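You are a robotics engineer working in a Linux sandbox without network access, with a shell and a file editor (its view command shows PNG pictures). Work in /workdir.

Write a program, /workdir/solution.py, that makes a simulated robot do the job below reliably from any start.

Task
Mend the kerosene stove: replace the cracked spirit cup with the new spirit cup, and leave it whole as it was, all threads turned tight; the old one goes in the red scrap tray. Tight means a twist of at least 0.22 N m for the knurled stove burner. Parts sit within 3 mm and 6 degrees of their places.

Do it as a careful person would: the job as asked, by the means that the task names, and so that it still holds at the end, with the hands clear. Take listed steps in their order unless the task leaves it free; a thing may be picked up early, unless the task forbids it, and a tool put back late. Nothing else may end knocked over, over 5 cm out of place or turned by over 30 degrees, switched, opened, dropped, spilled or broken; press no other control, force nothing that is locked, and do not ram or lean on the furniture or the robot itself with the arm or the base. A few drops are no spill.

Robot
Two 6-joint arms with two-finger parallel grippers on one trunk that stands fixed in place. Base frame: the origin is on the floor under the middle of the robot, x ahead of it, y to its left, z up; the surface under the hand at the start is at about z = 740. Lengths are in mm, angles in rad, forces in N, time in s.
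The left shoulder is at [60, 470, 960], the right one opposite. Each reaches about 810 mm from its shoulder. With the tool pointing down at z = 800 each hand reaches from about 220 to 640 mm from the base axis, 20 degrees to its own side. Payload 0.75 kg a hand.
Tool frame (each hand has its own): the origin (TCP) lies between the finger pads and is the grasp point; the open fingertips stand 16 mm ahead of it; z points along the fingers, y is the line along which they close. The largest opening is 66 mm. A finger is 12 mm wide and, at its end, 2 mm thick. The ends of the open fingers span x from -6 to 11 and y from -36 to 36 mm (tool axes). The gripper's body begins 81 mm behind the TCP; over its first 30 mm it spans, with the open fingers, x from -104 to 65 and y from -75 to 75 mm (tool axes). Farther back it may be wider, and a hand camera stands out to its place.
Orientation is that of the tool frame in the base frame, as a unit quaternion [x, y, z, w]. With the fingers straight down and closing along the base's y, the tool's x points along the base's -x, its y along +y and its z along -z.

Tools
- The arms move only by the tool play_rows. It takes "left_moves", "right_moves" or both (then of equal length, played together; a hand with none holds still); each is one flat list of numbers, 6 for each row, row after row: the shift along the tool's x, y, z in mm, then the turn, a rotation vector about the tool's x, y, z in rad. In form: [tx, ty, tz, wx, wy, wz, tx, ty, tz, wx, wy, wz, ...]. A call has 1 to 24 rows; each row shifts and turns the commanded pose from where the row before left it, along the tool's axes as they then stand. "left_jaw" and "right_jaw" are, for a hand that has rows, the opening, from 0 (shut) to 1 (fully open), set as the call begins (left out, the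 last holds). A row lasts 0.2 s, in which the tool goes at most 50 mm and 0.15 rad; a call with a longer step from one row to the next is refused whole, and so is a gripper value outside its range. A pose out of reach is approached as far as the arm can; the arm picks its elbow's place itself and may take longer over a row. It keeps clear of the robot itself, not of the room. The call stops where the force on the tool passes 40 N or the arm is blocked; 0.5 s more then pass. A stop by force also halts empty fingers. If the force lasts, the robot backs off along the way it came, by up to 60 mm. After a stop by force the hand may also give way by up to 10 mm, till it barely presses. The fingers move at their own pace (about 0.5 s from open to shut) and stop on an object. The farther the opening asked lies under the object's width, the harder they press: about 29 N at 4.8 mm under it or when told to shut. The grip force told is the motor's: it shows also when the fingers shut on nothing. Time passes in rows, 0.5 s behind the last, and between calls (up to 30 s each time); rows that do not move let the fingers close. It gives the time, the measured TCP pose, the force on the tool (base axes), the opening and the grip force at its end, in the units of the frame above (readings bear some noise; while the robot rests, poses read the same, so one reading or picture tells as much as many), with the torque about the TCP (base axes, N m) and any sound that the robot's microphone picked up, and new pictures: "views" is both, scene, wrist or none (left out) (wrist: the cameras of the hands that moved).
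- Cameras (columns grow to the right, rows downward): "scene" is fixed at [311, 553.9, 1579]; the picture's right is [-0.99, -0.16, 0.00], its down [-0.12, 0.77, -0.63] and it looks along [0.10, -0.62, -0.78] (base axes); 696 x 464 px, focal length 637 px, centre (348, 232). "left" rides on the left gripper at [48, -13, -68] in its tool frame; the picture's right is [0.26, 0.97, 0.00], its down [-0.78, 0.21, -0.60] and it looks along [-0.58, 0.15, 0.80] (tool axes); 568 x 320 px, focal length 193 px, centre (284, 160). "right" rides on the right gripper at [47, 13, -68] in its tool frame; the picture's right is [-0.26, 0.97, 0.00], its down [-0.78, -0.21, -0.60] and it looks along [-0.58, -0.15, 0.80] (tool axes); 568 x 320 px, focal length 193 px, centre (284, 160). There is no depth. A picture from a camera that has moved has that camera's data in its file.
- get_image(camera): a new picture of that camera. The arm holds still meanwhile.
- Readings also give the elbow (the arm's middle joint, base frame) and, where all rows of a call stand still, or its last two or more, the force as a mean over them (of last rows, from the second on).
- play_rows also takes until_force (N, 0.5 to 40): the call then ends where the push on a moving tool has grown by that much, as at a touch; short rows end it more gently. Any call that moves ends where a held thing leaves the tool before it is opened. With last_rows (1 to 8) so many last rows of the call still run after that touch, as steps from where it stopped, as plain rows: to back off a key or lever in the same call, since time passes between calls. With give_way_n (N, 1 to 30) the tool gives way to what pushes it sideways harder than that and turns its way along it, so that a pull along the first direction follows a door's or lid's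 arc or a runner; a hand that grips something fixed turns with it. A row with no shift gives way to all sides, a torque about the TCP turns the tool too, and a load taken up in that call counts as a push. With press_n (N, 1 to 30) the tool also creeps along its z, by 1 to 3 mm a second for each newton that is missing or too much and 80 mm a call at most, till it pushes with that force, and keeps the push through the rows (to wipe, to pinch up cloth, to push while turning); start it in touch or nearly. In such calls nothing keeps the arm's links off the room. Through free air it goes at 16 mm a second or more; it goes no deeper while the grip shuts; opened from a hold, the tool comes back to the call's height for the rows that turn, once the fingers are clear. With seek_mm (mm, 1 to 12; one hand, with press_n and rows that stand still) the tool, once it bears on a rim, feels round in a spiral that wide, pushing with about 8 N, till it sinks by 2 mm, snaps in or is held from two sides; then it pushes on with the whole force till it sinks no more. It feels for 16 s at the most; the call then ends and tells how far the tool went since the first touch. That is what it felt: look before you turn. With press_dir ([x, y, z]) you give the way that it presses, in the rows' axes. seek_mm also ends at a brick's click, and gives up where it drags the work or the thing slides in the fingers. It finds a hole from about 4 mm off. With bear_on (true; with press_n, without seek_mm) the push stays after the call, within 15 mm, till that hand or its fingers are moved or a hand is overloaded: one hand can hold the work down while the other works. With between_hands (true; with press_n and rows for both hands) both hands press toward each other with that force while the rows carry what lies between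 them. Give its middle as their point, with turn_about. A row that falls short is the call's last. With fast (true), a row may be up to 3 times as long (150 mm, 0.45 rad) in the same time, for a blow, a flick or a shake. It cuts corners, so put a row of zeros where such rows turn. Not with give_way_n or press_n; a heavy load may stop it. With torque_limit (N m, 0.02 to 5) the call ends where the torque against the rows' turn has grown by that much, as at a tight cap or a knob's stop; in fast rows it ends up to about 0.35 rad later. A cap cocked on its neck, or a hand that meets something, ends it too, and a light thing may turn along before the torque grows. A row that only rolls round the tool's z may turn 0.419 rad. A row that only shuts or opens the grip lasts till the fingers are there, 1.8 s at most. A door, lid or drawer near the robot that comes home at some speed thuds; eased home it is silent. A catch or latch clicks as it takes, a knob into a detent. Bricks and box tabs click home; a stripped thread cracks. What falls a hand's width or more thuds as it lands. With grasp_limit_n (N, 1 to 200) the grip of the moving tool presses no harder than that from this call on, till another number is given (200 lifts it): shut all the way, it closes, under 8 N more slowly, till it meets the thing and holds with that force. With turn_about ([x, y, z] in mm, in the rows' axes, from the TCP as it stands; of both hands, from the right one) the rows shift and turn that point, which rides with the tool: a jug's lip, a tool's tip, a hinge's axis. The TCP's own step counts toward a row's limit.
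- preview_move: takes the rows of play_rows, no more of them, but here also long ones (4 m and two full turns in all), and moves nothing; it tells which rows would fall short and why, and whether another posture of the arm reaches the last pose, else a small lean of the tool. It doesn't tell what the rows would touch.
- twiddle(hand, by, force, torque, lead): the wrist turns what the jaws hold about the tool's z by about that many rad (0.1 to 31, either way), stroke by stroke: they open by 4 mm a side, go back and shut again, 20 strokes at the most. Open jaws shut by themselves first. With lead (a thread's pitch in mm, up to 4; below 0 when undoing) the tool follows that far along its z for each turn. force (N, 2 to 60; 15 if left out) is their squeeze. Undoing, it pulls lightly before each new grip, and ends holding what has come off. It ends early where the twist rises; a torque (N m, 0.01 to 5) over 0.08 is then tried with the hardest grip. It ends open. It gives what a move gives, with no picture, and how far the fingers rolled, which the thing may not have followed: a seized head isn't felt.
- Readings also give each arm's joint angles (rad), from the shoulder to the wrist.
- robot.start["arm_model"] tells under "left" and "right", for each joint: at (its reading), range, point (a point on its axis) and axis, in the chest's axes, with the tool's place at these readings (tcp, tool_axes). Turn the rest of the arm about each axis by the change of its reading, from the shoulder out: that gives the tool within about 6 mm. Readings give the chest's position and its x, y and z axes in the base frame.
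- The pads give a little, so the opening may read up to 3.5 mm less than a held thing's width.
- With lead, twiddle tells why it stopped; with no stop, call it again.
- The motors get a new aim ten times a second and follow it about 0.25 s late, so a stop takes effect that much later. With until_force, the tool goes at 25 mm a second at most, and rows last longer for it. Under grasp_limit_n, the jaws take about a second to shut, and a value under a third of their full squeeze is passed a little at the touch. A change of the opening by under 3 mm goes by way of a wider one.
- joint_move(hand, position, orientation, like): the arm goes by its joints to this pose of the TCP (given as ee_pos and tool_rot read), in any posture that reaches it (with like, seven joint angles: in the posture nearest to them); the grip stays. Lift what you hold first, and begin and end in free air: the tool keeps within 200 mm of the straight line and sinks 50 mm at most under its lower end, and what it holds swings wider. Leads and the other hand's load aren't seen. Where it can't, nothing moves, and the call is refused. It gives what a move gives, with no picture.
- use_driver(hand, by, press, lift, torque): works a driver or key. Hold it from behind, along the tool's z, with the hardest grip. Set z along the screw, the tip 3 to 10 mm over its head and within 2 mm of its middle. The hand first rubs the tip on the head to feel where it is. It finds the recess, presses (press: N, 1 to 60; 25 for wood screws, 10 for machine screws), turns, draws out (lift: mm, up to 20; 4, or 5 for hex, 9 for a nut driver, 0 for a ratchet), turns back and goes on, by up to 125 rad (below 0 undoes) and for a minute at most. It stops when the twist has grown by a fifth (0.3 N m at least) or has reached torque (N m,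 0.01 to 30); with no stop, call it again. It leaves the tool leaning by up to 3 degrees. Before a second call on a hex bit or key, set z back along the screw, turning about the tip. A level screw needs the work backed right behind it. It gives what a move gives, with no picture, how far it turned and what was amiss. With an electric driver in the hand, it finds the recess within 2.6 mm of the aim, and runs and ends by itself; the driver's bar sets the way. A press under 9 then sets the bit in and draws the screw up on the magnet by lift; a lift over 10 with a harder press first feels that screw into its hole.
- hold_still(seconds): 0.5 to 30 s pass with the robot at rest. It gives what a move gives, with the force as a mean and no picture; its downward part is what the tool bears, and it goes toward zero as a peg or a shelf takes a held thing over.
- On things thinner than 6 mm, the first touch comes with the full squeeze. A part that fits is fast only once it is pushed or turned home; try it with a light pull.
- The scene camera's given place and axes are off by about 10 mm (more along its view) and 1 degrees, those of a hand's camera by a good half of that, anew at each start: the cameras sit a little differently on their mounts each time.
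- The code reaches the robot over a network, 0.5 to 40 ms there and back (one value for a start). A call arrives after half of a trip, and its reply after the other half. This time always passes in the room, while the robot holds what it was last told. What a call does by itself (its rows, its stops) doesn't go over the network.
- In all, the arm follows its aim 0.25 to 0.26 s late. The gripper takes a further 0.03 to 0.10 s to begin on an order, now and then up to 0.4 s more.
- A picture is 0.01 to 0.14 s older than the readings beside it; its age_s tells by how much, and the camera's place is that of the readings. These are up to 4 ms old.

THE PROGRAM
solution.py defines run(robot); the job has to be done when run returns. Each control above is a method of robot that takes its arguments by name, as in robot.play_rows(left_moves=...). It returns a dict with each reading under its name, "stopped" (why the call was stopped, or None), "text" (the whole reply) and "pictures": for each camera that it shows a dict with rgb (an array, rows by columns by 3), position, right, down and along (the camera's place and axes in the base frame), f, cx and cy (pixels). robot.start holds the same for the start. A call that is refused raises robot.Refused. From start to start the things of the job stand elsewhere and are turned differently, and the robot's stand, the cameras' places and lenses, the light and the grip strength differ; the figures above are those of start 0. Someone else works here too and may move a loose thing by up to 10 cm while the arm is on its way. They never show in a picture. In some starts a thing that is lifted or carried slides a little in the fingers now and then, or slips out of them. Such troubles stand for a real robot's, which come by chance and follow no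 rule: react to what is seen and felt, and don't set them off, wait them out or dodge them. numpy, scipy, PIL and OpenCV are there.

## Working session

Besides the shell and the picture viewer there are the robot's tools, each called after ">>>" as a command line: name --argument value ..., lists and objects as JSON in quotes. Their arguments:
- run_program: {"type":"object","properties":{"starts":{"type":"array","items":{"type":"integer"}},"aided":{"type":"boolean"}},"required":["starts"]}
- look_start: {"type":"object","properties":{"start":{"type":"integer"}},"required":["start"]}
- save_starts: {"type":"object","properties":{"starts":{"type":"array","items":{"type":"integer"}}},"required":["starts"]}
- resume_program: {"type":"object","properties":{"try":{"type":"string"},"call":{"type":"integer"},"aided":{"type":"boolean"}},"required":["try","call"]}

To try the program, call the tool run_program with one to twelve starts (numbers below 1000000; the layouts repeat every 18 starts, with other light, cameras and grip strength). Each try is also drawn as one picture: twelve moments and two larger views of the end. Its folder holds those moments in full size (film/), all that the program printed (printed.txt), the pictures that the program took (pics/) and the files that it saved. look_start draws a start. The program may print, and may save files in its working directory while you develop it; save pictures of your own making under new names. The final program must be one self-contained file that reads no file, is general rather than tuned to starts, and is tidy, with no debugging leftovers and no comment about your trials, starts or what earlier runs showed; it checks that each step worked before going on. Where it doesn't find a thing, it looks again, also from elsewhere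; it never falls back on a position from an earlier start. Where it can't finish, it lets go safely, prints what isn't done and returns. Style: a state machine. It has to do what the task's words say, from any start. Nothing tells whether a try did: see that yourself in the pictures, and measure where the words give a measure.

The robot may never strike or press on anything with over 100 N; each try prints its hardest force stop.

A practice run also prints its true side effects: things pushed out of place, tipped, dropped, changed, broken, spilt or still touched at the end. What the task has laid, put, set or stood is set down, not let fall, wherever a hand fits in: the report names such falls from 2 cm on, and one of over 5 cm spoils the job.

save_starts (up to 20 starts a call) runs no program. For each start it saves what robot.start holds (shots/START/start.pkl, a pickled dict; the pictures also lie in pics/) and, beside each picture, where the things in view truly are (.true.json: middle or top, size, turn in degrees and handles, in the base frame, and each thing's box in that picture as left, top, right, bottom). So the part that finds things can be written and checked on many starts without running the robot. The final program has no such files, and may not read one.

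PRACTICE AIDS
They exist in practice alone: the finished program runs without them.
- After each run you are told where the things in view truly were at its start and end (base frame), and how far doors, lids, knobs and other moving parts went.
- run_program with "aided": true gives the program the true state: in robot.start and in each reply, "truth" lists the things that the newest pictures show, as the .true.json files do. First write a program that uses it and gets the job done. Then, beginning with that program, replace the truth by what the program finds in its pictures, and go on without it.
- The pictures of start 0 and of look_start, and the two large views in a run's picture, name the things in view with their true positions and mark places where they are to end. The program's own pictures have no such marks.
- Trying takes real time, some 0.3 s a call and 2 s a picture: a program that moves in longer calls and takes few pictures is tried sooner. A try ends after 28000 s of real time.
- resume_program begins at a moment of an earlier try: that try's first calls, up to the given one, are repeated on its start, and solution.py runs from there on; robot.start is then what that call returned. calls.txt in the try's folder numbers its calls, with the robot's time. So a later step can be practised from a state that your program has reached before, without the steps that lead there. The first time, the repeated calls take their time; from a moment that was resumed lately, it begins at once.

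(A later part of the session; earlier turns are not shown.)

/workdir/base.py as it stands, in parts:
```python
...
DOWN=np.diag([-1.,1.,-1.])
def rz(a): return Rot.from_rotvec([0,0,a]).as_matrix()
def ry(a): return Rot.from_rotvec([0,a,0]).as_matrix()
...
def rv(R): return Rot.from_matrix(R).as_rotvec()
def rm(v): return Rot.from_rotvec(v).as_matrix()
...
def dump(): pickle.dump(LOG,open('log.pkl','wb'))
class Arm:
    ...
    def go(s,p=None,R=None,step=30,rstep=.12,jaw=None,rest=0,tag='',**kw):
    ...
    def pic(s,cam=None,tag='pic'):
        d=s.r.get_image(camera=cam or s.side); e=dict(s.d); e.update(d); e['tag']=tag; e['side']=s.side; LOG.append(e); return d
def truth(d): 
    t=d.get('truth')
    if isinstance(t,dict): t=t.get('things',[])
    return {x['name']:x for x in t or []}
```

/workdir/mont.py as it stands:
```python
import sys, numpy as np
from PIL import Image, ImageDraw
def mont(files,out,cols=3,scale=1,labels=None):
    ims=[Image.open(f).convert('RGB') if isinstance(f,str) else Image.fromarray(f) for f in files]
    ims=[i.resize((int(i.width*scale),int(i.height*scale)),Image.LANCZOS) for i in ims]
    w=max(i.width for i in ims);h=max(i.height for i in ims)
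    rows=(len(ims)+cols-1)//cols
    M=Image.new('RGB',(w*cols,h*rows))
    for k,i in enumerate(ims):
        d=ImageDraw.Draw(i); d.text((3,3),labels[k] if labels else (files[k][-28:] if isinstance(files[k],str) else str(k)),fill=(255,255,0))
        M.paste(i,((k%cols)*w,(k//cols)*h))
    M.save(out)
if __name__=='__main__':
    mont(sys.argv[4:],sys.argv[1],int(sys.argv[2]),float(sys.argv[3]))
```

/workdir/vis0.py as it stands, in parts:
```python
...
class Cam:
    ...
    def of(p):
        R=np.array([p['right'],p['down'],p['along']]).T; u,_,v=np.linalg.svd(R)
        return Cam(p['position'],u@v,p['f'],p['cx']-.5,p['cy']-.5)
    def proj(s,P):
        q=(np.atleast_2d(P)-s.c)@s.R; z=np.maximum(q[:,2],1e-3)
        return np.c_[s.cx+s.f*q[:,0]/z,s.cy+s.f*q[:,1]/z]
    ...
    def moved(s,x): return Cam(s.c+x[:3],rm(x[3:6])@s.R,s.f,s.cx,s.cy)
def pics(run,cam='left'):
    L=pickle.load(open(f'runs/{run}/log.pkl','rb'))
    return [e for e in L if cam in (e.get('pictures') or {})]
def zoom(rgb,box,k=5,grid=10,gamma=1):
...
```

View /workdir/v/a.png

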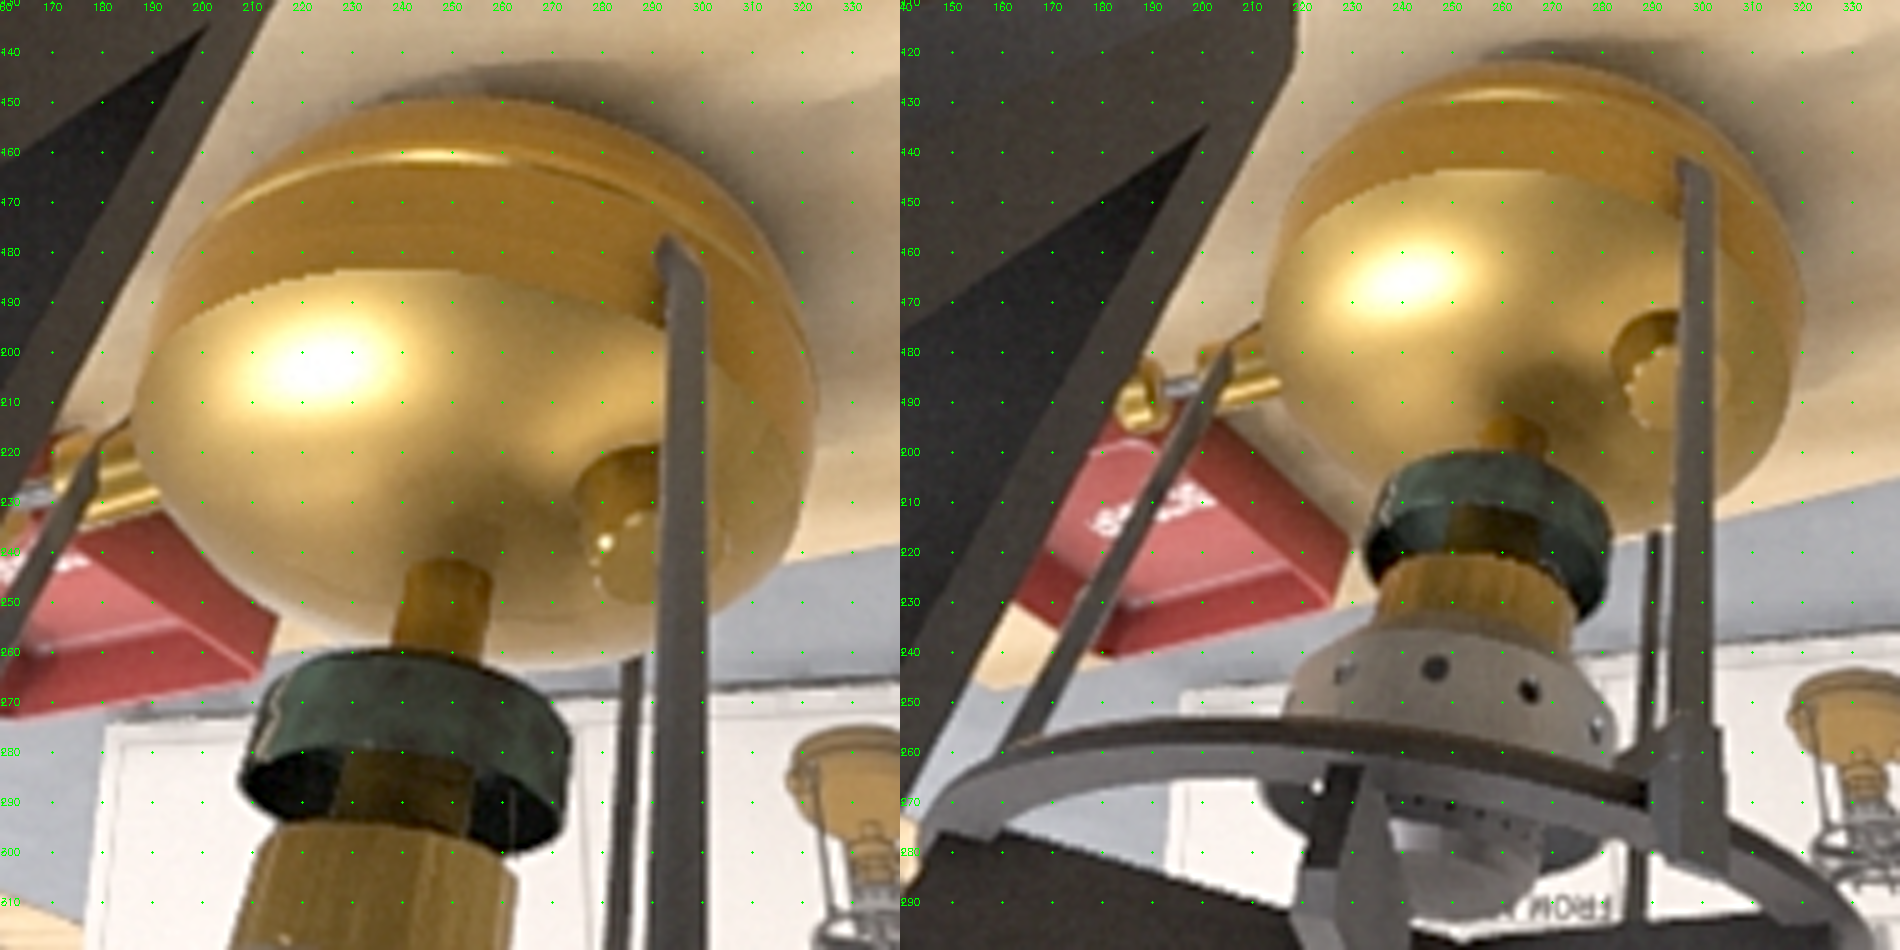

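```bash
cd /workdir; cat > vis1.py <<'E'
from vis0 import *
from scipy.optimize import least_squares
class Shape:
    """turned profiles and boxes"""
    def __init__(s): s.segs=[]; s.boxes=[]; s.P=[]; s.T=[]; s.tag=[]; s.sil=[]
    def turned(s,prof,xy=(0,0),circles=None,n=48,tag='',sil=True):
        prof=np.array(prof,float)
        for i in range(len(prof)-1):
            s.segs.append(np.r_[xy,prof[i],prof[i+1]])
            if sil is True or (sil and i in sil): s.sil.append((np.r_[xy,prof[i],prof[i+1]],f'{tag}s{i}'))
        for i in (range(len(prof)) if circles is None else circles):
            if prof[i,0]>0: s.circle(prof[i,0],prof[i,1],xy,n,f'{tag}c{i}')
        return s
    def circle(s,r,z,xy=(0,0),n=48,tag=''):
        a=(np.arange(n)+.5)*2*np.pi/n
        s.P.append(np.c_[xy[0]+r*np.cos(a),xy[1]+r*np.sin(a),np.full(n,z)]); s.T.append(np.c_[-np.sin(a),np.cos(a),0*a]); s.tag+=[tag]*n
    def line(s,a,b,n,tag=''):
        a=np.array(a,float);b=np.array(b,float);t=(np.arange(n)+.5)/n
        s.P.append(a+t[:,None]*(b-a)); s.T.append(np.tile((b-a)/np.linalg.norm(b-a),(n,1))); s.tag+=[tag]*n
    def box(s,lo,hi,yaw=0,n=(4,4,4),tag=''):
        lo=np.array(lo,float);hi=np.array(hi,float);c,sn=np.cos(yaw),np.sin(yaw);R=np.array([[c,-sn,0],[sn,c,0],[0,0,1]]); s.boxes.append((lo,hi,R))
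        for ax in range(3):
            if not n[ax]: continue
            for i in (0,1):
                for j in (0,1):
                    a=lo.copy(); a[(ax+1)%3]=(lo,hi)[i][(ax+1)%3]; a[(ax+2)%3]=(lo,hi)[j][(ax+2)%3]; b=a.copy(); b[ax]=hi[ax]
                    s.line(R@a,R@b,n[ax],f'{tag}{ax}{i}{j}')
    def edges(s,c):
        P=list(s.P);T=list(s.T);tag=list(s.tag); ok=[np.ones(len(tag),bool)]
        t=(np.arange(4)+.5)/4
        for (x,y,r0,z0,r1,z1),tg in s.sil:
            d=np.hypot(c[0]-x,c[1]-y); a0=np.arctan2(c[1]-y,c[0]-x)
            k=(r0+(c[2]-z0)*(r1-r0)/(z1-z0+1e-9))/d
            for sg in (-1,1):
                a=a0+sg*np.arccos(np.clip(k,-1,1)); r=r0+t*(r1-r0)
                P.append(np.c_[x+r*np.cos(a),y+r*np.sin(a),z0+t*(z1-z0)]); v=np.array([(r1-r0)*np.cos(a),(r1-r0)*np.sin(a),z1-z0]); T.append(np.tile(v/(np.linalg.norm(v)+1e-9),(4,1))); tag+=[tg]*4; ok.append(np.full(4,abs(k)<.9))
        return np.vstack(P),np.vstack(T),np.array(tag),np.concatenate(ok)
    def hides(s,c,P,eps=.7):
        D=P-c; L=np.linalg.norm(D,axis=1); D=D/L[:,None]; h=np.zeros(len(P),bool); L=L-eps
        for x,y,r0,z0,r1,z1 in s.segs:
            o=c-[x,y,0]
            if abs(z1-z0)<1e-3:
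                t=(z0-o[2])/D[:,2]; r=np.hypot(o[0]+t*D[:,0],o[1]+t*D[:,1]); h|=(t>0)&(t<L)&(r>min(r0,r1))&(r<max(r0,r1))
            else:
                k=(r1-r0)/(z1-z0); ro=r0+k*(o[2]-z0)
                A=D[:,0]**2+D[:,1]**2-(k*D[:,2])**2; B=o[0]*D[:,0]+o[1]*D[:,1]-ro*k*D[:,2]; C=o[0]**2+o[1]**2-ro**2
                q=B*B-A*C; sq=np.sqrt(np.maximum(q,0))
                for sg in (-1,1):
                    t=(-B+sg*sq)/A; z=o[2]+t*D[:,2]; h|=(q>1e-3)&(t>0)&(t<L)&(z>min(z0,z1))&(z<max(z0,z1))
        for lo,hi,R in s.boxes:
            o=c@R; d=D@R+1e-12; t0=(lo+.03-o)/d; t1=(hi-.03-o)/d
            a=np.minimum(t0,t1).max(1); b=np.maximum(t0,t1).min(1); h|=(a<b)&(a>0)&(a<L)
        return h
def prep(rgb):
    im=cv2.GaussianBlur(rgb.astype(np.float32),(0,0),.7)
    return im
def samp(im,uv):
    sh=uv.shape[:-1]; uv=uv.reshape(-1,sh[-1],2).astype(np.float32)
    o=cv2.remap(im,uv[...,0],uv[...,1],cv2.INTER_CUBIC,borderMode=cv2.BORDER_REPLICATE)
    return o
def match(im,uv,n,W,thr=4):
    """nearest edge along normals; returns offset, strength"""
    st=.5; o=np.arange(-W-1,W+1.01,st); t=np.c_[-n[:,1],n[:,0]]
    pr=sum(samp(im,uv[:,None]+o[None,:,None]*n[:,None]+k*t[:,None]) for k in (-1,0,1))/3
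    al=samp(im,uv[:,None]+o[None,:,None]*n[:,None]+t[:,None])-samp(im,uv[:,None]+o[None,:,None]*n[:,None]-t[:,None])
    g=np.linalg.norm(pr[:,2:]-pr[:,:-2],axis=2); ga=np.linalg.norm(al[:,1:-1],axis=2)/2; o=o[1:-1]
    pk=(g[:,1:-1]>=g[:,:-2])&(g[:,1:-1]>g[:,2:])&(g[:,1:-1]>thr)&(ga[:,1:-1]<.45*g[:,1:-1])
    sc=np.where(pk,np.minimum(g[:,1:-1],40)*np.exp(-(o[1:-1]/(W*.8))**2),0)
    i=sc.argmax(1)+1; k=np.arange(len(i)); a,b,c=g[k,i-1],g[k,i],g[k,i+1]
    off=o[i]+st*np.clip(.5*(a-c)/(a-2*b+c-1e-9),-1,1)
    return off,np.where(sc.max(1)>0,b,0)
def view(shapes,C,mask=None,minsep=0):
    out=[s.edges(C.c) for s in shapes]
    P,T,tag,ok=[np.concatenate(z) for z in zip(*out)]
    uv=C.proj(P); d=C.proj(P+T*.1)-uv; nn=np.linalg.norm(d,axis=1); d/=nn[:,None]+1e-12; n=np.c_[d[:,1],-d[:,0]]
    z=(P-C.c)@C.R[:,2]
    ok=ok&(z>20)&(uv[:,0]>3)&(uv[:,0]<2*C.cx-3)&(uv[:,1]>3)&(uv[:,1]<2*C.cy-3)&(nn*z/C.f>.02)
    for s in shapes: ok&=~s.hides(C.c,P)
    if mask is not None:
        i=np.where(ok)[0]; ok[i]=~mask[uv[i,1].round().astype(int),uv[i,0].round().astype(int)]
    if minsep:
        i=np.where(ok)[0]; dd=uv[i][None]-uv[i][:,None]; a=np.abs((dd*n[i][:,None]).sum(2)); b=np.abs((dd*d[i][:,None]).sum(2))
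        near=(a<minsep)&(a>.5)&(b<6)&(np.abs(n[i]@n[i].T)>.9)&(tag[i][None]!=tag[i][:,None])
        ok[i]=~near.any(1)
    return P,uv,n,tag,ok
def draw(rgb,uv,k=3,col=None,box=None,gamma=.8):
    box=box or (0,0,rgb.shape[1],rgb.shape[0])
    im=zoom(rgb,box,k,0,gamma)
    for i,p in enumerate(uv): cv2.circle(im,(int((p[0]+.5-box[0])*k),int((p[1]+.5-box[1])*k)),1,(0,255,0) if col is None else tuple(int(v) for v in col[i]),-1)
    return im
def fmask(rgb):
    g=cv2.GaussianBlur(rgb.max(2),(0,0),1)<70
    g=cv2.morphologyEx(g.astype(np.uint8),cv2.MORPH_OPEN,np.ones((15,15),np.uint8))
    n,l=cv2.connectedComponents(g); keep=set(l[-1])-{0}
    return cv2.dilate(np.isin(l,list(keep)).astype(np.uint8),np.ones((19,19),np.uint8))>0
G0=dict(ro=68.5,ri=58.5,rz0=158,rz1=161,fz=175,fw=2,fl=66,hub=11,l0=70.5,l1=76.5,lw=3,lz=168,cr=29,cz=142,px=-85,py=200,pr=5,tr=64,tz=38,bz=0,le=58,ll=72,llw=2,cupr=25,cup0=84,cup1=98,riser=8,kr=19,kz0=104,kz1=119,cz0=126)
def stove(G):
    s=Shape()
    s.boxes.append((np.array([-175,-380,-9]),np.array([125,380,0]),np.eye(3)))
    c=[[-175,-380,0],[125,-380,0],[125,380,0],[-175,380,0]]
    for i in range(4): s.line(c[i],c[(i+1)%4],[25,50][i%2],f'board{i}')
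    s.turned([(G['pr'],0),(G['pr'],12),(0,12)],(G['px'],G['py']),[1],12,'peg',False)
    s.turned([(G['tr'],5),(G['tr'],G['tz']),(50,52),(30,62),(G['riser'],66),(G['riser'],G['cup0']),(G['cupr'],G['cup0']),(G['cupr'],G['cup1'])],circles=[1,6,7],tag='tank',sil=[4,6])
    s.turned([(10,86),(10,G['kz0']),(G['kr'],G['kz0']),(G['kr'],G['kz1']),(G['cr'],G['cz0']),(G['cr'],G['cz'])],circles=[2,5],tag='col',sil=[2,4])
    s.turned([(18,121),(18,148),(13,153),(0,153)],circles=[],sil=False)
    s.turned([(G['ri'],G['rz0']),(G['ro'],G['rz0']),(G['ro'],G['rz1']),(G['ri'],G['rz1']),(G['ri'],G['rz0'])],circles=[0,1,2,3],n=72,tag='ring',sil=False)
    s.turned([(0,G['rz1']),(G['hub'],G['rz1']),(G['hub'],G['fz']),(0,G['fz'])],circles=[2],tag='hub',sil=False,n=18)
    for k in range(6): s.box([12,-G['fw'],G['rz1']],[G['fl'],G['fw'],G['fz']],np.radians(30+60*k),(8,1,2),f'fin')
    for k in range(3):
        s.box([G['l0'],-G['lw'],150],[G['l1'],G['lw'],G['lz']],np.radians(120*k),(2,2,3),f'leg')
        s.box([G['ll']-G['llw'],-G['llw'],45],[G['ll']+G['llw'],G['llw'],150],np.radians(120*k),(0,0,10),f'rod')
    return [s]
E
cat > t2.py <<'E'
from vis1 import *
E=pics('002_start0')[1:]
S=np.array([404,130,749.])
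G=dict(G0); sh=stove(G)
def fit(C,im,mask,sh,Ws=(14,10,6,4,3,2)):
    for W in Ws:
        P,uv,n,tag,ok=view(sh,C,mask)
        P,uv,n=P[ok],uv[ok],n[ok]; off,g=match(im,uv,n,W); k=g>0; P,n,tg=P[k],n[k],(uv+off[:,None]*n)[k]
        r=least_squares(lambda x:((C.moved(x*[1,1,1,.01,.01,.01]).proj(P)-tg)*n).sum(1),np.zeros(6),loss='cauchy',f_scale=W/4)
        C=C.moved(r.x*[1,1,1,.01,.01,.01])
    return C,r.fun
ims=[];Cs=[]
for e in E:
    p=e['pictures']['left']; C0=Cam.of(p); C0.c-=S; im=prep(p['rgb']); m=fmask(p['rgb'])
    C,r=fit(C0,im,m,sh); Cs.append(C)
    R=Rot.from_quat(e['left_tool_rot']).as_matrix()
    print(e['left_ee_pos'],C.c-C0.c,np.degrees(rv(C.R@C0.R.T)),len(r),np.median(np.abs(r)).round(2))
    P,uv,n,tag,ok=view(sh,C,m); ims.append(draw(p['rgb'],uv[ok],2,box=(120,0,440,320)))
pickle.dump(Cs,open('Cs.pkl','wb'))
from mont import mont
mont([ims[i] for i in (1,4,8,12,13,14)],'v/a.png',3)
E
python3 t2.py
```

```text
[284.6, 211.9, 1131.7] [-1.62 17.3   2.15] [-6.1   1.19 -0.06] 230 0.51
[402.4, 128.9, 1101.3] [-7.56 17.19  2.15] [-5.74 -0.88 -2.3 ] 293 0.75
[404.9, 127.1, 1033.0] [-16.43   5.31 -16.2 ] [-3.84 -4.84 -3.46] 291 0.72
[404.3, 128.3, 984.8] [ -0.28 -13.43  -2.76] [ 2.37  1.2  -1.62] 200 0.88
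[404.1, 128.7, 960.6] [1.28 0.08 3.5 ] [-5.26  1.41  1.19] 361 0.48
[403.6, 131.2, 968.5] [ 0.81 -3.38 -1.63] [-1.08  0.21  3.39] 155 0.69
[403.8, 131.0, 970.0] [-3.26  4.44 -6.17] [-4.42 -1.29  0.16] 194 0.82
[403.9, 130.9, 970.7] [-0.61 -1.45  1.76] [-4.6   0.55  1.21] 393 0.54
[405.2, 129.6, 971.3] [-0.21 -3.27  7.36] [-0.35  1.73  2.17] 152 0.54
[404.8, 130.6, 971.8] [-0.9  -1.09  2.8 ] [-0.75  0.83 -1.55] 162 0.86
[404.3, 129.5, 972.6] [0.48 1.58 4.81] [-4.3   0.88  1.  ] 396 0.42
[404.4, 129.3, 972.9] [-1.23  3.22  4.52] [-4.36  1.08  0.84] 449 0.43
[345.3, 188.2, 976.3] [-2.77 -5.46  2.41] [-4.4   1.17  1.91] 457 0.45
[315.6, 219.0, 884.8] [ 6.71 -9.89 -0.77] [-0.96  3.42  1.56] 172 0.7
[317.1, 217.6, 826.1] [ 1.16 -7.24  3.43] [0.13 2.1  2.03] 84 0.61
[314.3, 325.8, 819.6] [ -6.79  10.58 -13.16] [-4.9  -3.34  1.54] 58 0.23
```

View /workdir/v/a.png

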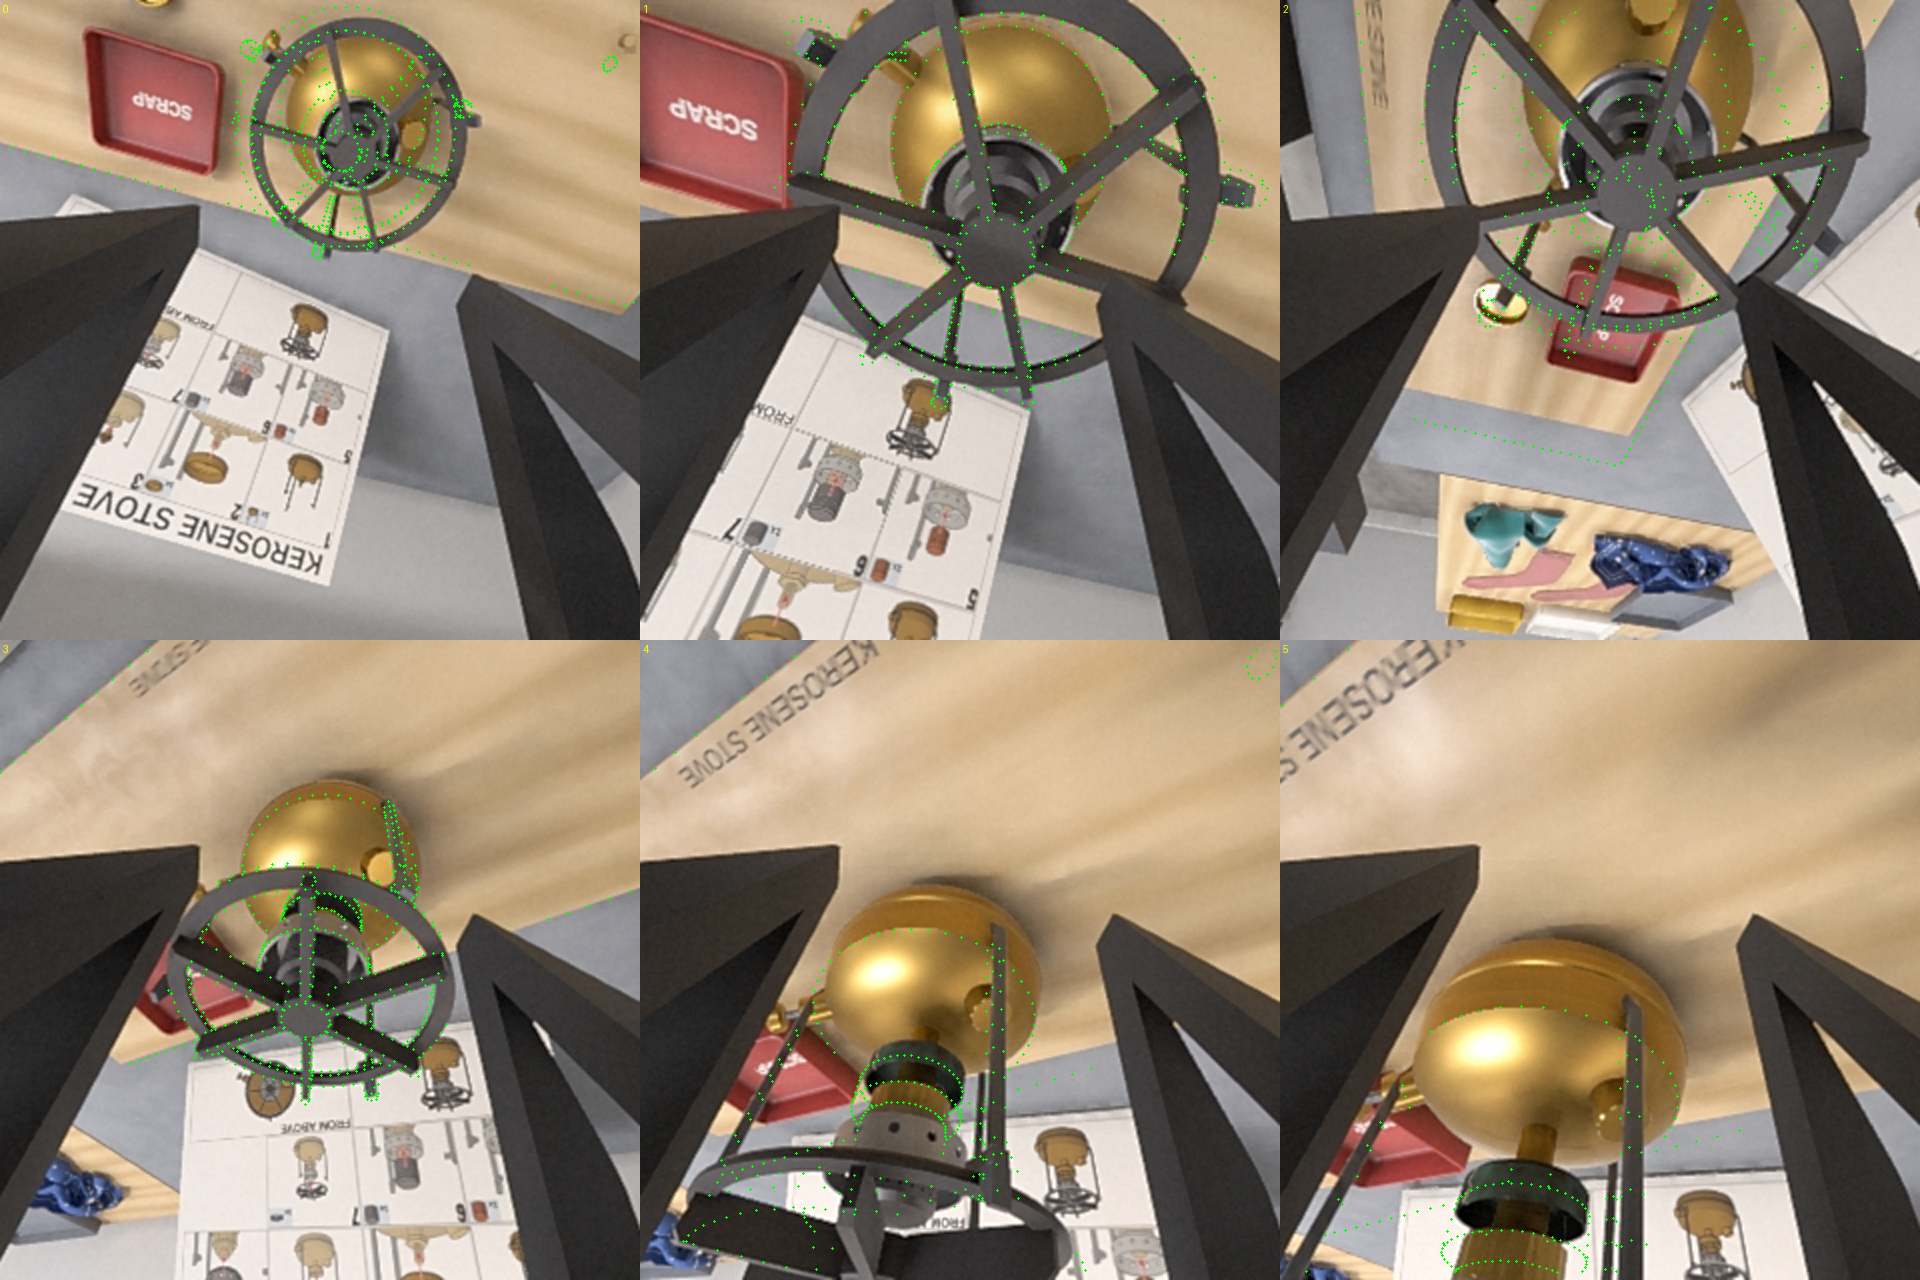

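```bash
cd /workdir; cat >> vis1.py <<'E'
SC=np.array([1,1,1,.01,.01,.01])
def fit(C,im,mask,sh,Ws=(8,6,4,3,2),prior=.02):
    C0=C
    for W in Ws:
        P,uv,n,tag,ok=view(sh,C,mask)
        P,uv,n=P[ok],uv[ok],n[ok]; off,g=match(im,uv,n,W); k=g>0; P,n,tg=P[k],n[k],(uv+off[:,None]*n)[k]
        x0=np.r_[C.c-C0.c,100*rv(C.R@C0.R.T)]
        r=least_squares(lambda x:np.r_[((C.moved(x*SC).proj(P)-tg)*n).sum(1),prior*(x+x0)],np.zeros(6),loss='cauchy',f_scale=W/4)
        C=C.moved(r.x*SC)
    return C,r.fun
def bundle(model,G,keys,Cs,ims,masks,states=None,Ws=(3,3,2,2,1.5,1.5),minsep=2.0,freecam=True,gp=.3):
    G=dict(G); Gs=dict(G); Cs=list(Cs); N=len(Cs); states=states or [None]*N
    mk=lambda G:{st:(model(G) if st is None else model(G,st)) for st in set(states)}
    for W in Ws:
        sh=mk(G); shd=[mk({**G,k:G[k]+.01}) for k in keys]
        K=len(keys); H=np.zeros((K+6*N,K+6*N)); b=np.zeros(K+6*N); res=[]
        for j,C in enumerate(Cs):
            P,uv,n,tag,ok=view(sh[states[j]],C,masks[j],minsep); i=np.where(ok)[0]
            off,g=match(ims[j],uv[i],n[i],W); i=i[g>0]; off=off[g>0]; res.append((tag[i],off))
            J=np.zeros((len(i),K+6*N))
            for a in range(K):
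                Pd=np.vstack([s.edges(C.c)[0] for s in shd[a][states[j]]]); J[:,a]=((C.proj(Pd[i])-uv[i])*n[i]).sum(1)/.01
            if freecam:
              for a in range(6): J[:,K+6*j+a]=((C.moved(np.eye(6)[a]*SC*.01).proj(P[i])-uv[i])*n[i]).sum(1)/.01
            w=1/(1+(off/(W/3))**2); H+=J.T@(J*w[:,None]); b+=J.T@(w*off)
        H+=np.diag([gp]*K+[.02]*6*N); b[:K]+=gp*np.array([Gs[k]-G[k] for k in keys])
        x=np.linalg.solve(H,b)
        for a,k in enumerate(keys): G[k]+=x[a]
        Cs=[C.moved(x[K+6*j:K+6*j+6]*SC) for j,C in enumerate(Cs)]
    sd=np.sqrt(np.diag(np.linalg.inv(H)))*.3
    print(' '.join(f'{k}={G[k]:.2f}({sd[a]:.2f})' for a,k in enumerate(keys)))
    return G,Cs,res
E
cat > t2.py <<'E'
from vis1 import *
E=pics('002_start0')[1:]
S=np.array([404,130,749.])
G=dict(G0); G.update(px=-100,py=210,l0=69.5,l1=75.5); sh=stove(G)
Cs=[];C0s=[];ims=[];ms=[]
for e in E:
    p=e['pictures']['left']; C0=Cam.of(p); C0.c-=S; im=prep(p['rgb']); m=fmask(p['rgb']); C0s.append(C0); ims.append(im); ms.append(m)
    R=Rot.from_quat(e['left_tool_rot']).as_matrix()
    C,r=fit(C0.moved(np.r_[np.array([-2,-1,3])+R@[-3,-1,0],np.radians([-4.4,1,1.2])]),im,m,sh,prior=.1); Cs.append(C)
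keys=[k for k in G if k not in('bz','le')]
for it in range(2): G,Cs,res=bundle(stove,G,keys,Cs,ims,ms)
sh=stove(G); out=[]
for e,C,C0,r,m in zip(E,Cs,C0s,res,ms):
    print(e['left_ee_pos'],C.c-C0.c,np.degrees(rv(C.R@C0.R.T)),len(r[1]),np.median(np.abs(r[1])).round(2))
    P,uv,n,tag,ok=view(sh,C,m); out.append(draw(e['pictures']['left']['rgb'],uv[ok],2,box=(120,0,440,320)))
pickle.dump((G,Cs),open('Cs.pkl','wb'))
from mont import mont
mont([out[i] for i in (1,4,8,12,13,14)],'v/a.png',3)
E
time python3 t2.py
```

```text
ro=68.39(0.04) ri=60.10(0.04) rz0=158.77(0.10) rz1=162.09(0.10) fz=175.46(0.10) fw=2.07(0.01) fl=65.55(0.06) hub=12.14(0.03) l0=69.45(0.08) l1=75.05(0.06) lw=2.84(0.02) lz=168.20(0.12) cr=29.16(0.03) cz=142.56(0.12) px=-101.68(0.20) py=206.68(0.30) pr=4.90(0.12) tr=63.48(0.04) tz=45.34(0.14) ll=71.89(0.05) llw=1.99(0.01) cupr=24.56(0.05) cup0=86.15(0.13) cup1=98.63(0.12) riser=7.77(0.13) kr=18.43(0.06) kz0=105.15(0.11) kz1=119.00(0.55) cz0=126.00(0.55)
ro=68.17(0.04) ri=59.92(0.04) rz0=159.25(0.10) rz1=162.60(0.09) fz=175.93(0.10) fw=2.06(0.01) fl=65.27(0.06) hub=12.10(0.03) l0=69.33(0.08) l1=74.83(0.06) lw=2.84(0.02) lz=168.58(0.12) cr=29.06(0.03) cz=143.03(0.11) px=-101.79(0.16) py=204.43(0.26) pr=5.01(0.13) tr=63.09(0.03) tz=47.37(0.12) ll=71.74(0.05) llw=1.99(0.01) cupr=24.45(0.05) cup0=86.94(0.13) cup1=98.97(0.11) riser=7.73(0.13) kr=18.45(0.07) kz0=105.70(0.11) kz1=119.00(0.55) cz0=126.00(0.55)
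[284.6, 211.9, 1131.7] [-1.94 -0.46  5.4 ] [-4.76  1.21 -0.19] 207 0.08
[402.4, 128.9, 1101.3] [-2.82  2.68  6.14] [-4.93  0.44 -0.57] 314 0.1
[404.9, 127.1, 1033.0] [-0.9   0.08  6.63] [-4.88  0.79  0.37] 338 0.11
[404.3, 128.3, 984.8] [-0.83 -0.92  6.97] [-4.86  0.82  0.93] 311 0.15
[404.1, 128.7, 960.6] [-0.73 -1.35  6.28] [-4.82  0.83  1.27] 318 0.14
[403.6, 131.2, 968.5] [-0.58 -0.84  5.2 ] [-4.88  0.75  1.17] 254 0.13
[403.8, 131.0, 970.0] [-0.92 -0.81  5.08] [-4.9   0.77  1.16] 285 0.13
[403.9, 130.9, 970.7] [-0.91 -0.98  4.94] [-4.89  0.77  1.15] 312 0.13
[405.2, 129.6, 971.3] [-4.98 -2.06 -0.46] [-5.17  0.97  1.53] 325 0.1
[404.8, 130.6, 971.8] [-2.89 -2.07  2.05] [-5.    0.98  0.95] 321 0.14
[404.3, 129.5, 972.6] [-0.18  1.66  6.96] [-4.55  0.72  0.98] 307 0.13
[404.4, 129.3, 972.9] [-1.44  3.05  6.79] [-4.52  0.89  0.82] 351 0.15
[345.3, 188.2, 976.3] [-3.61 -4.27  2.8 ] [-4.85  0.94  1.93] 286 0.17
[315.6, 219.0, 884.8] [-5.19 -4.47  2.72] [-4.75  0.35  2.68] 246 0.23
[317.1, 217.6, 826.1] [-2.55 -5.58  5.26] [-3.42  0.66  3.  ] 170 0.39
[314.3, 325.8, 819.6] [ -0.47 -25.62  37.46] [-0.49  4.63  6.71] 55 0.44
real	0m11.238s
user	0m18.243s
sys	0m0.499s
```

View /workdir/v/a.png

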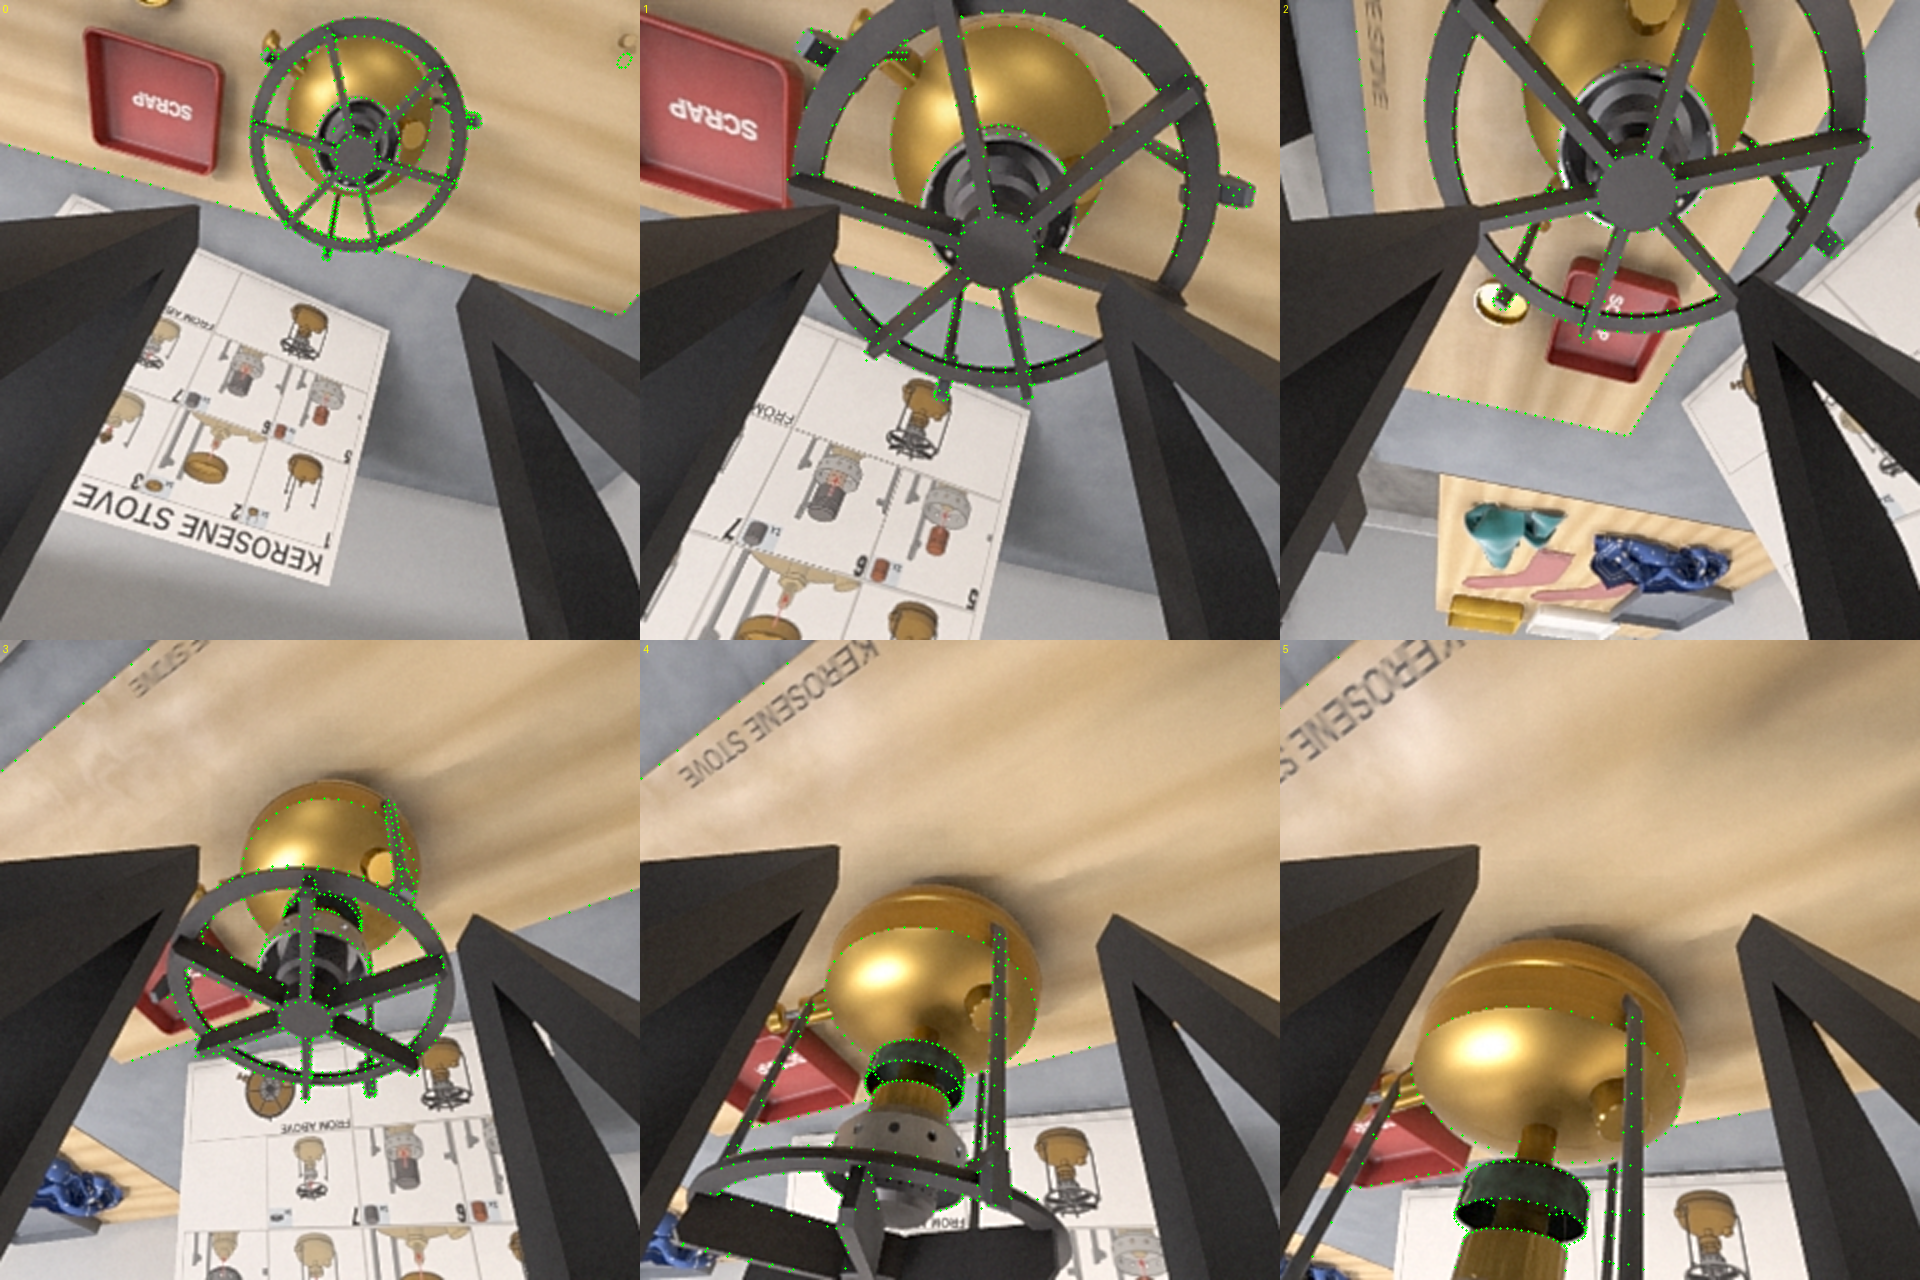

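```bash
cd /workdir; cat > e2.py <<'E'
def run(robot):
    L=Arm(robot,'left'); Rr=Arm(robot,'right'); Arm.show=lambda s,t='':None
    try:
        S=np.array(truth(robot.start)['black pan grate']['centre'])*[1,1,0]
        Rr.go([300,-400,1080],DOWN)
        D=np.radians
        L.go(S+[-20,20,1060],DOWN,rest=2); L.pic()
        for a in (0,-60,-120,-170,40,100):
            L.go(S+[0,0,985],rz(D(a))@DOWN,rest=2); L.pic()
        R0=rz(D(-30))@DOWN
        for d in ([30,0,0],[-30,0,0],[0,30,0],[0,-30,0],[0,0,40],[0,0,-25]):
            L.go(S+[0,0,995]+d,R0); L.go(S+[0,0,995],step=10,rest=2); L.pic()
        for w in ([12,0,0],[-12,0,0],[0,12,0],[0,-12,0]):
            L.go(S+[0,0,995],rm(D(w))@R0,rest=2); L.pic()
        for d in ([-100,0,0],[-100,150,0],[0,150,0],[-60,-60,0]):
            L.go(S+[0,0,995]+d,R0,rest=2); L.pic()
        L.go(S+[-60,200,995],rz(D(-70))@DOWN)
        for z in (900,810):
            L.go(S+[-60,200,z],rest=2); L.pic()
        L.go(S+[-20,260,830],rz(D(-90))@ry(D(20))@DOWN,rest=2)
        for j in (1,.8,.6,.4,.2):
            L.go(jaw=j,rest=3); L.pic(tag='jaw')
        L.go(S+[0,200,1000],R0,jaw=1)
        rng=np.random.default_rng(1)
        L.go(S+[0,0,1010])
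        for i in range(30):
            sc=rng.choice([2,6,15])
            L.go(S+[0,0,1010]+rng.uniform(-1,1,3)*sc,rm(rng.uniform(-1,1,3)*sc*.004)@R0,step=8,rest=1,tag='rand')
    finally: dump()
E
cat base.py e2.py > solution.py
```

```text
(no output)
```

>>> run_program --starts '[0,1,2,8]' --aided true

```text
start 0: the program ran to its end; ended at 97 s after 97 calls; force stops 1, the hardest at 46 N; side effects: none; picture: runs/003_start0/film.png
truly, at the start (base frame, mm): new spirit cup middle [343.0, -71.0, 756.0], turned -125.0 degrees; steel wind collar middle [404.0, 130.0, 880.0], turned -90.0 degrees; perforated outer cap middle [404.0, 130.0, 886.0], turned -90.0 degrees; black pan grate middle [404.0, 130.0, 915.0], turned -90.0 degrees; knurled stove burner middle [404.0, 130.0, 859.0], turned -90.0 degrees; cracked spirit cup middle [404.0, 130.0, 840.0], turned -90.0 degrees; kero scrap top [444.0, -60.0, 753.0], turned -90.0 degrees; red scrap tray middle [444.0, -60.0, 763.0], turned -90.0 degrees; brass stove tank middle [409.0, 118.0, 833.0], turned -90.0 degrees; kerosene stove board middle [379.0, 130.0, 750.0], turned -90.0 degrees; kerosene stove leaflet middle [699.0, 23.0, 873.0], turned -100.0 degrees
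truly, at the end (base frame, mm): new spirit cup middle [343.0, -71.0, 756.0], turned -125.0 degrees; steel wind collar middle [404.0, 130.0, 880.0], turned -91.0 degrees; perforated outer cap middle [404.0, 129.0, 886.0], turned -91.0 degrees; black pan grate middle [407.0, 127.0, 910.0], turned -91.0 degrees; cracked spirit cup middle [404.0, 129.0, 840.0], turned -91.0 degrees; kero scrap top [444.0, -60.0, 753.0], turned -90.0 degrees; teal pack towel middle [415.0, -612.0, 761.0], its own corners [[511.0, -531.0, 741.0], [486.0, -605.0, 741.0], [375.0, -714.0, 758.0], [432.0, -541.0, 747.0]], 22% lying open; brass stove tank middle [408.0, 117.0, 833.0], turned -91.0 degrees

start 1: the program ran to its end; ended at 95 s after 97 calls; force stops 1, the hardest at 42 N; side effects: none; picture: runs/003_start1/film.png
truly, at the start (base frame, mm): new spirit cup middle [316.0, 118.0, 756.0], turned 47.0 degrees; steel wind collar middle [454.0, 230.0, 880.0], turned -90.0 degrees; perforated outer cap middle [454.0, 230.0, 886.0], turned -90.0 degrees; black pan grate middle [454.0, 230.0, 915.0], turned -90.0 degrees; knurled stove burner middle [454.0, 230.0, 859.0], turned -90.0 degrees; cracked spirit cup middle [454.0, 230.0, 840.0], turned -90.0 degrees; kero scrap top [447.0, 47.0, 753.0], turned 86.0 degrees; teal pack towel middle [465.0, -512.0, 761.0], its own corners [[561.0, -431.0, 741.0], [536.0, -505.0, 741.0], [425.0, -614.0, 758.0], [482.0, -441.0, 747.0]], 22% lying open; brass stove tank middle [459.0, 218.0, 833.0], turned -90.0 degrees; kerosene stove board middle [429.0, 230.0, 750.0], turned -90.0 degrees
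truly, at the end (base frame, mm): new spirit cup middle [316.0, 118.0, 756.0], turned 47.0 degrees; steel wind collar middle [460.0, 214.0, 880.0], turned -105.0 degrees; perforated outer cap middle [459.0, 215.0, 886.0], turned -105.0 degrees; black pan grate middle [457.0, 215.0, 915.0], turned -131.0 degrees; cracked spirit cup middle [459.0, 215.0, 840.0], turned -105.0 degrees; kero scrap top [447.0, 47.0, 753.0], turned 86.0 degrees; teal pack towel middle [465.0, -512.0, 761.0], its own corners [[561.0, -431.0, 741.0], [536.0, -505.0, 741.0], [425.0, -614.0, 758.0], [482.0, -441.0, 747.0]], 22% lying open; brass stove tank middle [461.0, 202.0, 833.0], turned -105.0 degrees; kerosene stove board middle [429.0, 230.0, 750.0], turned -90.0 degrees

start 2: the program ran to its end; ended at 98 s after 97 calls; force stops 0; side effects: none; picture: runs/003_start2/film.png
truly, at the start (base frame, mm): new spirit cup middle [318.0, -124.0, 756.0], turned -145.0 degrees; steel wind collar middle [454.0, 80.0, 880.0], turned -90.0 degrees; perforated outer cap middle [454.0, 80.0, 886.0], turned -90.0 degrees; black pan grate middle [454.0, 80.0, 915.0], turned -90.0 degrees; knurled stove burner middle [454.0, 80.0, 859.0], turned -90.0 degrees; cracked spirit cup middle [454.0, 80.0, 840.0], turned -90.0 degrees; kero scrap top [494.0, -110.0, 753.0], turned -90.0 degrees; brass stove tank middle [458.0, 68.0, 833.0], turned -90.0 degrees; kerosene stove board middle [429.0, 80.0, 750.0], turned -90.0 degrees; red scrap tray middle [494.0, -110.0, 763.0], turned -90.0 degrees
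truly, at the end (base frame, mm): new spirit cup middle [318.0, -124.0, 756.0], turned -145.0 degrees; steel wind collar middle [454.0, 80.0, 880.0], turned -90.0 degrees; perforated outer cap middle [454.0, 80.0, 886.0], turned -90.0 degrees; black pan grate middle [455.0, 79.0, 915.0], turned -86.0 degrees; cracked spirit cup middle [454.0, 80.0, 840.0], turned -90.0 degrees; kero scrap top [494.0, -110.0, 753.0], turned -90.0 degrees; brass stove tank middle [459.0, 68.0, 833.0], turned -90.0 degrees; teal pack towel middle [465.0, -662.0, 761.0], its own corners [[562.0, -581.0, 741.0], [536.0, -655.0, 741.0], [425.0, -764.0, 758.0], [482.0, -591.0, 747.0]], 22% lying open; kerosene stove board middle [429.0, 80.0, 750.0], turned -90.0 degrees

start 8: the program ran to its end; ended at 96 s after 97 calls; force stops 1, the hardest at 47 N; side effects: none; picture: runs/003_start8/film.png
truly, at the start (base frame, mm): new spirit cup middle [375.0, 24.0, 756.0], turned -53.0 degrees; steel wind collar middle [454.0, 230.0, 880.0], turned -90.0 degrees; perforated outer cap middle [454.0, 230.0, 886.0], turned -90.0 degrees; black pan grate middle [454.0, 230.0, 915.0], turned -90.0 degrees; knurled stove burner middle [454.0, 230.0, 859.0], turned -90.0 degrees; cracked spirit cup middle [454.0, 230.0, 840.0], turned -90.0 degrees; kero scrap top [494.0, 40.0, 753.0], turned -90.0 degrees; brass stove tank middle [459.0, 218.0, 833.0], turned -90.0 degrees; kerosene stove board middle [429.0, 230.0, 750.0], turned -90.0 degrees; red scrap tray middle [494.0, 40.0, 763.0], turned -90.0 degrees; kerosene stove leaflet middle [718.0, 216.0, 873.0], turned -83.0 degrees
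truly, at the end (base frame, mm): new spirit cup middle [375.0, 24.0, 756.0], turned -53.0 degrees; steel wind collar middle [456.0, 226.0, 880.0], turned -89.0 degrees; perforated outer cap middle [456.0, 226.0, 886.0], turned -92.0 degrees; black pan grate middle [455.0, 226.0, 915.0], turned -87.0 degrees; cracked spirit cup middle [456.0, 227.0, 840.0], turned -89.0 degrees; kero scrap top [494.0, 40.0, 753.0], turned -90.0 degrees; teal pack towel middle [465.0, -512.0, 761.0], its own corners [[561.0, -431.0, 741.0], [536.0, -505.0, 741.0], [425.0, -614.0, 758.0], [482.0, -441.0, 747.0]], 22% lying open; brass stove tank middle [460.0, 215.0, 833.0], turned -89.0 degrees; kerosene stove board middle [429.0, 230.0, 750.0], turned -90.0 degrees
```

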